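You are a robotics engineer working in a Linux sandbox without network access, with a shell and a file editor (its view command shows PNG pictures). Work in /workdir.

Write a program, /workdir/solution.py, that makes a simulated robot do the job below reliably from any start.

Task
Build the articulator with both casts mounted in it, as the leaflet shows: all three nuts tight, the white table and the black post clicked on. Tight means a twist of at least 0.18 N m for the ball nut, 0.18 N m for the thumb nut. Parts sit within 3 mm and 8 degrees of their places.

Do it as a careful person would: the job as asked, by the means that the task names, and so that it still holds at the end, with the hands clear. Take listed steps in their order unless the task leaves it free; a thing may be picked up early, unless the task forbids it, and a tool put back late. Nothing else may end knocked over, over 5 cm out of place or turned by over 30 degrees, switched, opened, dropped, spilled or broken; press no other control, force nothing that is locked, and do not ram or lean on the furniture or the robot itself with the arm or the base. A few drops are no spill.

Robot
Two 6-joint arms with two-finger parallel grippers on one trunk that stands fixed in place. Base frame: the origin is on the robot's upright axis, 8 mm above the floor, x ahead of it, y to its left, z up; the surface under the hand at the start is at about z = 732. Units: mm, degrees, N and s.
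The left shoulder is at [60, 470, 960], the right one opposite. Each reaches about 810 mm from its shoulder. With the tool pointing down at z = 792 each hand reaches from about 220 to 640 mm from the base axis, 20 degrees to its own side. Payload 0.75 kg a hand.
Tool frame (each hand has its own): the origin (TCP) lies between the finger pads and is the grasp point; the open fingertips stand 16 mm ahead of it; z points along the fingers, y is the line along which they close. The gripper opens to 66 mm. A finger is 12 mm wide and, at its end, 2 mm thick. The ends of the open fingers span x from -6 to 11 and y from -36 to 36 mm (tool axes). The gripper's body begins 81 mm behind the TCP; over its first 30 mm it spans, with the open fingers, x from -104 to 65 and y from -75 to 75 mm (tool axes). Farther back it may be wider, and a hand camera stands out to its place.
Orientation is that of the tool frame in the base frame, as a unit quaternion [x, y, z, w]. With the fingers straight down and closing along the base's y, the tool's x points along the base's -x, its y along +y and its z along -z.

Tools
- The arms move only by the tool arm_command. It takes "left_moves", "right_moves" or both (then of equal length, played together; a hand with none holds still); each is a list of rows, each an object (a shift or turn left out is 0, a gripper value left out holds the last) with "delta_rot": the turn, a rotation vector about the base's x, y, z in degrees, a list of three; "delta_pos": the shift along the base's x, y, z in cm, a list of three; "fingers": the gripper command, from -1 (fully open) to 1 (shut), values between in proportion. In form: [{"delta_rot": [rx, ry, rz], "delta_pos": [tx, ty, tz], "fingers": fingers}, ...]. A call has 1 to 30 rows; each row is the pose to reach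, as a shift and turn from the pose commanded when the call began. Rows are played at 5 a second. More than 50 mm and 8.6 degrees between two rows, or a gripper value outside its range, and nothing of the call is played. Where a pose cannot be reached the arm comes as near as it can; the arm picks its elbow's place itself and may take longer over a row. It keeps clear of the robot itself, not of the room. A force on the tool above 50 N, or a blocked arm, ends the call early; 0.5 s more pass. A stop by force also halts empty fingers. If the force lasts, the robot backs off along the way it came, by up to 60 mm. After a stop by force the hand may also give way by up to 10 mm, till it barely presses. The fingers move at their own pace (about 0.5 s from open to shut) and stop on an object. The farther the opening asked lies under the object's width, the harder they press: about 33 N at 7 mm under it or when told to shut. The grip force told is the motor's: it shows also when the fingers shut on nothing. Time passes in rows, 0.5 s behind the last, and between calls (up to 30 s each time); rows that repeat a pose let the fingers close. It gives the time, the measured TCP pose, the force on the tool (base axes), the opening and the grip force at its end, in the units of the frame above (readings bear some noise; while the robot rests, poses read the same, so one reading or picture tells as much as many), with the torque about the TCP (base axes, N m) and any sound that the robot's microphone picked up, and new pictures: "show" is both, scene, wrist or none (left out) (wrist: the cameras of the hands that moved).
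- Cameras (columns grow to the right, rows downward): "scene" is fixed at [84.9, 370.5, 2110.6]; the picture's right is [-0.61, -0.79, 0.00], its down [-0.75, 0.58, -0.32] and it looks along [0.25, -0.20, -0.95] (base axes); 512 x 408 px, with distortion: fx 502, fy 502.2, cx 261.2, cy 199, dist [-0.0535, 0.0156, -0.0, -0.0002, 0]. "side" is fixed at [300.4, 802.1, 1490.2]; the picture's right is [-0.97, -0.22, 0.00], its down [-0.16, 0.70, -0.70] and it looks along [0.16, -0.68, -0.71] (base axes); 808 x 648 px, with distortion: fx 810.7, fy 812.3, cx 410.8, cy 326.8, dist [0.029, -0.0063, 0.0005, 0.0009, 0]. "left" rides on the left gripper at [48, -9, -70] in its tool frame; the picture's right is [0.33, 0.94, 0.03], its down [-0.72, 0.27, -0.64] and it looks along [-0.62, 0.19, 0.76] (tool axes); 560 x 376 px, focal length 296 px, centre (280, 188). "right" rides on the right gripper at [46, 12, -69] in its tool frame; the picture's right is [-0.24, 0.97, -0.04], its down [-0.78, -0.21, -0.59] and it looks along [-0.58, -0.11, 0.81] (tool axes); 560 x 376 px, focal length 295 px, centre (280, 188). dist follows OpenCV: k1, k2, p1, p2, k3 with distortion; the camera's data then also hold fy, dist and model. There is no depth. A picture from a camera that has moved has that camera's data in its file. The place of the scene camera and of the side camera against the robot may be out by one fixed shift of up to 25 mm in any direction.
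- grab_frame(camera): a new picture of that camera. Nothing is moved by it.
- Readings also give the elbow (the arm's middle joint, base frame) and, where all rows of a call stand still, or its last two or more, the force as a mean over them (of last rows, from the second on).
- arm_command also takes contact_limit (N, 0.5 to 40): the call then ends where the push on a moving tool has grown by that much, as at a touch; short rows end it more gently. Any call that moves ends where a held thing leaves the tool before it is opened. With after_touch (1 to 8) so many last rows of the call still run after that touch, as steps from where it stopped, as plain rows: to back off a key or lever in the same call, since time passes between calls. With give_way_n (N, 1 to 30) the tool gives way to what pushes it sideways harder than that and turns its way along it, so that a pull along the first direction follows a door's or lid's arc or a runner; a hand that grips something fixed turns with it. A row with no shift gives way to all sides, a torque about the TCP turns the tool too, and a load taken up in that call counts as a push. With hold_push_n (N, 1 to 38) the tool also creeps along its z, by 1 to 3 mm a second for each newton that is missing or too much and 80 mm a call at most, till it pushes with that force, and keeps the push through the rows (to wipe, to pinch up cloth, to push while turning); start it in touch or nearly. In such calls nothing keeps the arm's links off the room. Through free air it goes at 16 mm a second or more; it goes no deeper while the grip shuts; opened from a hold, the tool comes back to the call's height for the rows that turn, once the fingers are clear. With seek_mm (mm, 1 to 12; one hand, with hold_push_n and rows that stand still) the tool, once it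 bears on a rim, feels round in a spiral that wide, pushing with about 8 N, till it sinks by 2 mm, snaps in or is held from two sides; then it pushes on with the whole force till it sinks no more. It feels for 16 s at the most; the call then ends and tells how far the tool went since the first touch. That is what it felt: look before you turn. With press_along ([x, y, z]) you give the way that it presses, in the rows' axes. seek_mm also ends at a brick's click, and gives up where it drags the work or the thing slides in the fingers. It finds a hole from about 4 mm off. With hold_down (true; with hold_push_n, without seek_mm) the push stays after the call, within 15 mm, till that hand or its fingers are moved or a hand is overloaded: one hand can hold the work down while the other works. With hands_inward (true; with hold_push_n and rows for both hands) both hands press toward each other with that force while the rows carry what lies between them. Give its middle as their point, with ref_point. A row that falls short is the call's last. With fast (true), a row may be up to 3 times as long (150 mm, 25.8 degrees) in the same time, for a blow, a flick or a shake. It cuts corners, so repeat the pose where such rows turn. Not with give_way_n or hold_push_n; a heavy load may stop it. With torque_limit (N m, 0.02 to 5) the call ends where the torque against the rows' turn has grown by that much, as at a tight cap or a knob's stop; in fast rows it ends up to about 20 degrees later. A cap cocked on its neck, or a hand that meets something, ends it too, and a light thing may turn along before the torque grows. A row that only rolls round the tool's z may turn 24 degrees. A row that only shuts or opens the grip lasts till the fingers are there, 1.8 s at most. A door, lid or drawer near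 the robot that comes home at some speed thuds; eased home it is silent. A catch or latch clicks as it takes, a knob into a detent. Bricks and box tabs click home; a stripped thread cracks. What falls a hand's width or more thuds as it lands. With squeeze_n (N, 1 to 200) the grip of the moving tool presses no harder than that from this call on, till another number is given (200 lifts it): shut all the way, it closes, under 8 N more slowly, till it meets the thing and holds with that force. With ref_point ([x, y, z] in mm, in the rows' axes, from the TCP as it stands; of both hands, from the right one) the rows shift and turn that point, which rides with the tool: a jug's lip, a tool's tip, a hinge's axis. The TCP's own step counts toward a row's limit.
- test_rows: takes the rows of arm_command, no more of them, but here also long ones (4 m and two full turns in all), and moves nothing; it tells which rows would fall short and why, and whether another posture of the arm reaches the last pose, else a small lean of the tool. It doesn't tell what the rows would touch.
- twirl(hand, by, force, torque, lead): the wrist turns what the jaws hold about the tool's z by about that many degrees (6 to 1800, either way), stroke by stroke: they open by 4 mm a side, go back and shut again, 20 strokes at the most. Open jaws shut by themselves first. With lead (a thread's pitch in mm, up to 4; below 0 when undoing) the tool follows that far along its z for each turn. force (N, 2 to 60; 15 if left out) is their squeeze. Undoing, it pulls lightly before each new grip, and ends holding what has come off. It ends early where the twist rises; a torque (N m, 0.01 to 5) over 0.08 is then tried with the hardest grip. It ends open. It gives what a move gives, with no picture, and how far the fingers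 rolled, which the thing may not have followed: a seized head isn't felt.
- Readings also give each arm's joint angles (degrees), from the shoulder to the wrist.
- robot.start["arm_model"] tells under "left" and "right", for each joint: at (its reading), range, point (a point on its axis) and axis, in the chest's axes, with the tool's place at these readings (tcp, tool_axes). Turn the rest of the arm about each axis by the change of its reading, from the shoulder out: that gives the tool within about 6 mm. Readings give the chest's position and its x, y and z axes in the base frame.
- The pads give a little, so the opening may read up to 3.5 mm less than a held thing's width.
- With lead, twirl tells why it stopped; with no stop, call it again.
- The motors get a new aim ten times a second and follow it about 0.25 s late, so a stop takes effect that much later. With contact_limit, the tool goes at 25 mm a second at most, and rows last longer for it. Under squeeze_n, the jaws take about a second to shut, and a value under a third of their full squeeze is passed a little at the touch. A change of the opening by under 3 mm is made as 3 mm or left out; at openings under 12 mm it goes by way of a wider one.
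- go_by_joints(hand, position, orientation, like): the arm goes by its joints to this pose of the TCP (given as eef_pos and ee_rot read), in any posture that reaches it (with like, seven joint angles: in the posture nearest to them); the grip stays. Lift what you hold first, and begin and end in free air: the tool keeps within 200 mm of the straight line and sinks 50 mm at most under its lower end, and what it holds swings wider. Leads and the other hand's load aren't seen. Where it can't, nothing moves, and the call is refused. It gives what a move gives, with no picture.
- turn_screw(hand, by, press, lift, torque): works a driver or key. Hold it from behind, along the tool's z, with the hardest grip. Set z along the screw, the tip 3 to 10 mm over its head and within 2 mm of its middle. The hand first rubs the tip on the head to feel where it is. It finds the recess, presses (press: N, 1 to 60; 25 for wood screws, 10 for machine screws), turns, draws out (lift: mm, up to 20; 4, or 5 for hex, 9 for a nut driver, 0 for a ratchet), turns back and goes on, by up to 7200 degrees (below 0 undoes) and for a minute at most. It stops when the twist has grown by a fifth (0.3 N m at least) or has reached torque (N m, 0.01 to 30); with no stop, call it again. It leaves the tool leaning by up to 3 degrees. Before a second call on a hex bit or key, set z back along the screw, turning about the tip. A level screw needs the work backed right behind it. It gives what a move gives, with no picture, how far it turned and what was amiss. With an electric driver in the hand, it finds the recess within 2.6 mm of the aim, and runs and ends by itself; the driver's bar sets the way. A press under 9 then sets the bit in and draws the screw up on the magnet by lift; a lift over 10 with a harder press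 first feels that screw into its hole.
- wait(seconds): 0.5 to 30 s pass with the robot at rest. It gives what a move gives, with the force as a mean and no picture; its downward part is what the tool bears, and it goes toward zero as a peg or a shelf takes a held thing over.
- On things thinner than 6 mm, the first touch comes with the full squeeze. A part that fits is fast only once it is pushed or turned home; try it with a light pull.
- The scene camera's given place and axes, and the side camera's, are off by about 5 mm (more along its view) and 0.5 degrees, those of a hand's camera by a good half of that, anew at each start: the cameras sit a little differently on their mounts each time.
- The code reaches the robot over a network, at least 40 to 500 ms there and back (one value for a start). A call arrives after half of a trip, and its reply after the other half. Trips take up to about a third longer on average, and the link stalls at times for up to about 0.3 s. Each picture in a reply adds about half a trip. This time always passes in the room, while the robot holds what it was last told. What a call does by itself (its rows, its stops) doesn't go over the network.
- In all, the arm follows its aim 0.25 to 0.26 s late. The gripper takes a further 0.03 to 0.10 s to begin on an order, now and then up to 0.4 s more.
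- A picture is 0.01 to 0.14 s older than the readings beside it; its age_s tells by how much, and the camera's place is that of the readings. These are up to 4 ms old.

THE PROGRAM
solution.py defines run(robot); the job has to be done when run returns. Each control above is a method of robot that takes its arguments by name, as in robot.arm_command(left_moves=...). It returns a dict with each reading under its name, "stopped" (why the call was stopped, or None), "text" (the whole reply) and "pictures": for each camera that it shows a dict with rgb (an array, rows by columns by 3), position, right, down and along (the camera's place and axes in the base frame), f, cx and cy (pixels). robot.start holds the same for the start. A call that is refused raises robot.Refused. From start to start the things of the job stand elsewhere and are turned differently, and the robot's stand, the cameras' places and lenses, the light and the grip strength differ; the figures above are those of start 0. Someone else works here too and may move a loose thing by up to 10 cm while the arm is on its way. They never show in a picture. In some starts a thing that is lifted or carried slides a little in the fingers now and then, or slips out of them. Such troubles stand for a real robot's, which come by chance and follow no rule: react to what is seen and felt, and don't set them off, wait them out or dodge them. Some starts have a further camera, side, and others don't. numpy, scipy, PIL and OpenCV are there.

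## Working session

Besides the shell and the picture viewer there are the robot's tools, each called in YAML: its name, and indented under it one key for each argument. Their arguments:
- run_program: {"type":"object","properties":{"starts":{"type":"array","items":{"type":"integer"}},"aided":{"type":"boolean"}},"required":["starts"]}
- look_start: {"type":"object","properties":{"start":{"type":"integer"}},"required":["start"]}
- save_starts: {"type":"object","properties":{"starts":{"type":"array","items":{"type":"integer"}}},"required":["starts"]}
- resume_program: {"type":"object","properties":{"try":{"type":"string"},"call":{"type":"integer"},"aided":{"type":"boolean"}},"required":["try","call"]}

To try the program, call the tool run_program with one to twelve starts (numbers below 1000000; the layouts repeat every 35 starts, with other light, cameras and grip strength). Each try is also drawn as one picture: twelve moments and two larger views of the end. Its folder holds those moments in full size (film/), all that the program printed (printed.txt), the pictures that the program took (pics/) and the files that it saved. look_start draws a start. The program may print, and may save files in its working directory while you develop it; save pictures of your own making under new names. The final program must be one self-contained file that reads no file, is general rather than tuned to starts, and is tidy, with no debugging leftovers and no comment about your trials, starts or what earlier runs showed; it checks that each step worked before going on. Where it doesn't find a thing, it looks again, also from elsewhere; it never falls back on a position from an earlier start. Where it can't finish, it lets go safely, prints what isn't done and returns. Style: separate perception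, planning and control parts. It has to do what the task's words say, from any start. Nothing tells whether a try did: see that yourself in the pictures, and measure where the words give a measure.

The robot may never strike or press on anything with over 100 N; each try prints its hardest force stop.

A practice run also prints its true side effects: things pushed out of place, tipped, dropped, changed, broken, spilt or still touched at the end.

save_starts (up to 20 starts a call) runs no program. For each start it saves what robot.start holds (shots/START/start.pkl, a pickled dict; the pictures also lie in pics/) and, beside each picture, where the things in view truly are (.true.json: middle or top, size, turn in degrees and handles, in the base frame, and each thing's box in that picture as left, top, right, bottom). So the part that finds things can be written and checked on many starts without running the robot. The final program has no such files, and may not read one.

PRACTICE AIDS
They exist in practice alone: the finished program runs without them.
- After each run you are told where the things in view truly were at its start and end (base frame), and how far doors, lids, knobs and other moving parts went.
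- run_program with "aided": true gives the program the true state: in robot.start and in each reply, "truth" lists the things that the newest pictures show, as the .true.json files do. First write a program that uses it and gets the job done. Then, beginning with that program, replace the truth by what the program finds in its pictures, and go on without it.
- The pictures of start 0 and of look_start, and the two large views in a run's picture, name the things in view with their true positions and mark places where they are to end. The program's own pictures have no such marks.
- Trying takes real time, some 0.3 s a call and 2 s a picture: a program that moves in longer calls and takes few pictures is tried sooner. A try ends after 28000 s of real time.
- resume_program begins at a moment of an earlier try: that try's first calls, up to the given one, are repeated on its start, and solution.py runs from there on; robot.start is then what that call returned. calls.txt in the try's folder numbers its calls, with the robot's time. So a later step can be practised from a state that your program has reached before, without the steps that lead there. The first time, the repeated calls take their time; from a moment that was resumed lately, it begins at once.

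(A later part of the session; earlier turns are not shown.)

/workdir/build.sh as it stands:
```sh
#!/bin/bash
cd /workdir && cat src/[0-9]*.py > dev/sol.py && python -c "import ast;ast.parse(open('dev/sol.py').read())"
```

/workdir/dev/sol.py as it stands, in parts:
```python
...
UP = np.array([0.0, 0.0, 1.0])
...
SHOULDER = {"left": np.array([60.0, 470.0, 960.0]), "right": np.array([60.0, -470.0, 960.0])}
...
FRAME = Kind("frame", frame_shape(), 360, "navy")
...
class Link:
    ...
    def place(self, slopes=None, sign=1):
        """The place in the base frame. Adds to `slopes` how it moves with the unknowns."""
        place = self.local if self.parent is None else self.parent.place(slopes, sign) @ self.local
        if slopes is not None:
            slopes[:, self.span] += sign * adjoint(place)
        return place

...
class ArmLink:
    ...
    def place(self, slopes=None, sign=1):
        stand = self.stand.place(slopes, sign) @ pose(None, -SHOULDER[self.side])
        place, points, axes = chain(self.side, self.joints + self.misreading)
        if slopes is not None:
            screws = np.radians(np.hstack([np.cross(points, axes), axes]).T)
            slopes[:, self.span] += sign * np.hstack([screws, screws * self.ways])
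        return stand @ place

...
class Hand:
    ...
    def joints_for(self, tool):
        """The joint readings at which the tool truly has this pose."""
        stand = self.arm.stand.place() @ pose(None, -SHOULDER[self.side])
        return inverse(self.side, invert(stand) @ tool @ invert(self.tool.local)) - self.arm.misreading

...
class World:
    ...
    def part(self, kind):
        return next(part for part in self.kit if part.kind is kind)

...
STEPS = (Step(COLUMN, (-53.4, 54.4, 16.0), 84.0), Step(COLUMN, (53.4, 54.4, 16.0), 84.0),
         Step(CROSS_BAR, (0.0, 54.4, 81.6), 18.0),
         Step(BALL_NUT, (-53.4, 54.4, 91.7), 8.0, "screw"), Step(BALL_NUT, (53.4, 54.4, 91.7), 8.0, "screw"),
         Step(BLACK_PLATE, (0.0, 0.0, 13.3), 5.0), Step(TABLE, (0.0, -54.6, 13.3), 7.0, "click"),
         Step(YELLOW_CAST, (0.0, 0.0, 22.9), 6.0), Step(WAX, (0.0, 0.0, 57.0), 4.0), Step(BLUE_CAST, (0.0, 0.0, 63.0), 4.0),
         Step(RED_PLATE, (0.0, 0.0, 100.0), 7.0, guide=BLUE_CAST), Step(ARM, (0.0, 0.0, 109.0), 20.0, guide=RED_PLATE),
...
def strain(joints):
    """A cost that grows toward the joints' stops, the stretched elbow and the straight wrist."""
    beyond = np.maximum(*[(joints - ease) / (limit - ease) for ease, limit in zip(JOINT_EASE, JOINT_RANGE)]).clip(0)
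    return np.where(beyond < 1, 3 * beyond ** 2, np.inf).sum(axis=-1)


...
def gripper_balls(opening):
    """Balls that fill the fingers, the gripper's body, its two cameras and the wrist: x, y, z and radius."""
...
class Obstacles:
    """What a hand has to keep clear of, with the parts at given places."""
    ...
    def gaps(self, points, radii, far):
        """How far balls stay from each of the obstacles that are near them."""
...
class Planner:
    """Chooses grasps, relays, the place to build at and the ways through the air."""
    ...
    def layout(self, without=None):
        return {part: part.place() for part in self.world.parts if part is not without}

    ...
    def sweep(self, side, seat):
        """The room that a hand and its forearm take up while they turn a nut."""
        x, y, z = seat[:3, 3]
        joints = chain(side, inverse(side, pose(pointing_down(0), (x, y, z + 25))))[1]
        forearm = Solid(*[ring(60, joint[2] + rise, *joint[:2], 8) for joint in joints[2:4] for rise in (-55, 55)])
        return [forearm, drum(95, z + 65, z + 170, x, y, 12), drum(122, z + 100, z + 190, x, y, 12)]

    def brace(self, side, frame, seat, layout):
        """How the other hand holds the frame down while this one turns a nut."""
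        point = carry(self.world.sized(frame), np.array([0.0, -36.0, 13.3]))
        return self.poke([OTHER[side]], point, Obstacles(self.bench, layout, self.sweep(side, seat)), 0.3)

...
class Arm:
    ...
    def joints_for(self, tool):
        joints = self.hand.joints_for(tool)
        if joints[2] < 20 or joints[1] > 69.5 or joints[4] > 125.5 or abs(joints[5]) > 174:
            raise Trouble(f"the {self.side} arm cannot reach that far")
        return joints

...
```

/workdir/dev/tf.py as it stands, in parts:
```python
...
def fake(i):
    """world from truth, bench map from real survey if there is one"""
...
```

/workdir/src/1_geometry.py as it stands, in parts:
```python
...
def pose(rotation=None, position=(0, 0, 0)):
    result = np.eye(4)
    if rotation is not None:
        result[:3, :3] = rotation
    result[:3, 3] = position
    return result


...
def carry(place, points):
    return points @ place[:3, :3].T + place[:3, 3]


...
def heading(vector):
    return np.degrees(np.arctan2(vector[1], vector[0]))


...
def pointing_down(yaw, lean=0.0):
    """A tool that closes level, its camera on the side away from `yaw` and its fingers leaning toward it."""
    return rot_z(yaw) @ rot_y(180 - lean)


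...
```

View /workdir/start0/pics/000_side.png

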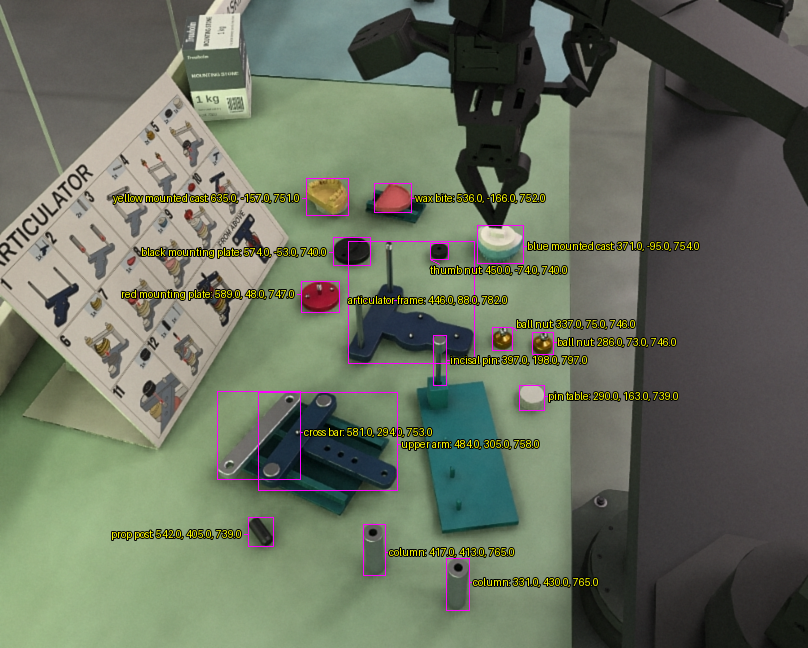

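```bash
cd /workdir && ./build.sh && cd dev && cat > t1.py <<'E'
from tf import *
for i in (0,1,2):
    W,B=fake(i); P=Planner(W,B); F=W.part(FRAME); fr=F.place(); lay=P.layout()
    print(i,W.scale,W.bench_height,fr[:3,3],heading(fr[:3,0]))
    for st in STEPS[3:5]:
        seat=P.seat(st,fr)
        for side,hand in W.hands.items():
            outward = pointing_down(heading(seat[:3, 3] - SHOULDER[side]))
            c=4*strain(hand.joints_for(pose(outward, seat[:3, 3] + 45 * UP)))
            b=P.brace(side,fr,seat,lay)
            print(side,round(c,1),round(b[0],1),end=' ')
            if b[1]:
                O=Obstacles(B,lay,P.sweep(side,seat)); bl=gripper_balls(0); print(O.gaps(carry(b[2],bl[:,:3]),bl[:,3],12),b[2][:3,2])
            else: print()
E
OPENBLAS_NUM_THREADS=1 python t1.py
```

```text
0 1.0015408320493064 732.5 [447.8  87.8 732.5] -96.00000000000001
left 0.0 12.7 [ 13.5  71.2 236.5  77.3  17.1  21.4   0.2] [ 0.5  0.1 -0.8]
right inf 11.4 [ 13.5  71.2 236.5  16.8  17.1  21.4   0.2] [ 0.5  0.1 -0.8]
left inf inf 
right inf 31.6 [ 13.5  71.2 236.5  85.9  14.4  15.5   0.2  14.2] [ 0.5 -0.1 -0.8]
1 0.9630200308166409 731.5 [365.2 -30.3 731.5] 100.0
left inf inf 
right 0.0 41.1 [ 13.  181.2 211.6  70.4  14.1  15.7   0.3  21.5  27.7] [-0.3 -0.5 -0.8]
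left 0.0 45.2 [ 13.  210.8 133.7  80.3  14.1  15.5   0.3] [-0.5  0.3 -0.8]
right 0.0 inf 
2 0.9553158705701078 742.5 [408.2 -40.1 742.5] 92.0
left inf inf 
right 0.0 inf 
left 0.0 54.2 [ 12.9 247.2  75.9  73.4  11.4  13.9   0.3] [-0.4  0.4 -0.8]
right 0.0 inf 
```

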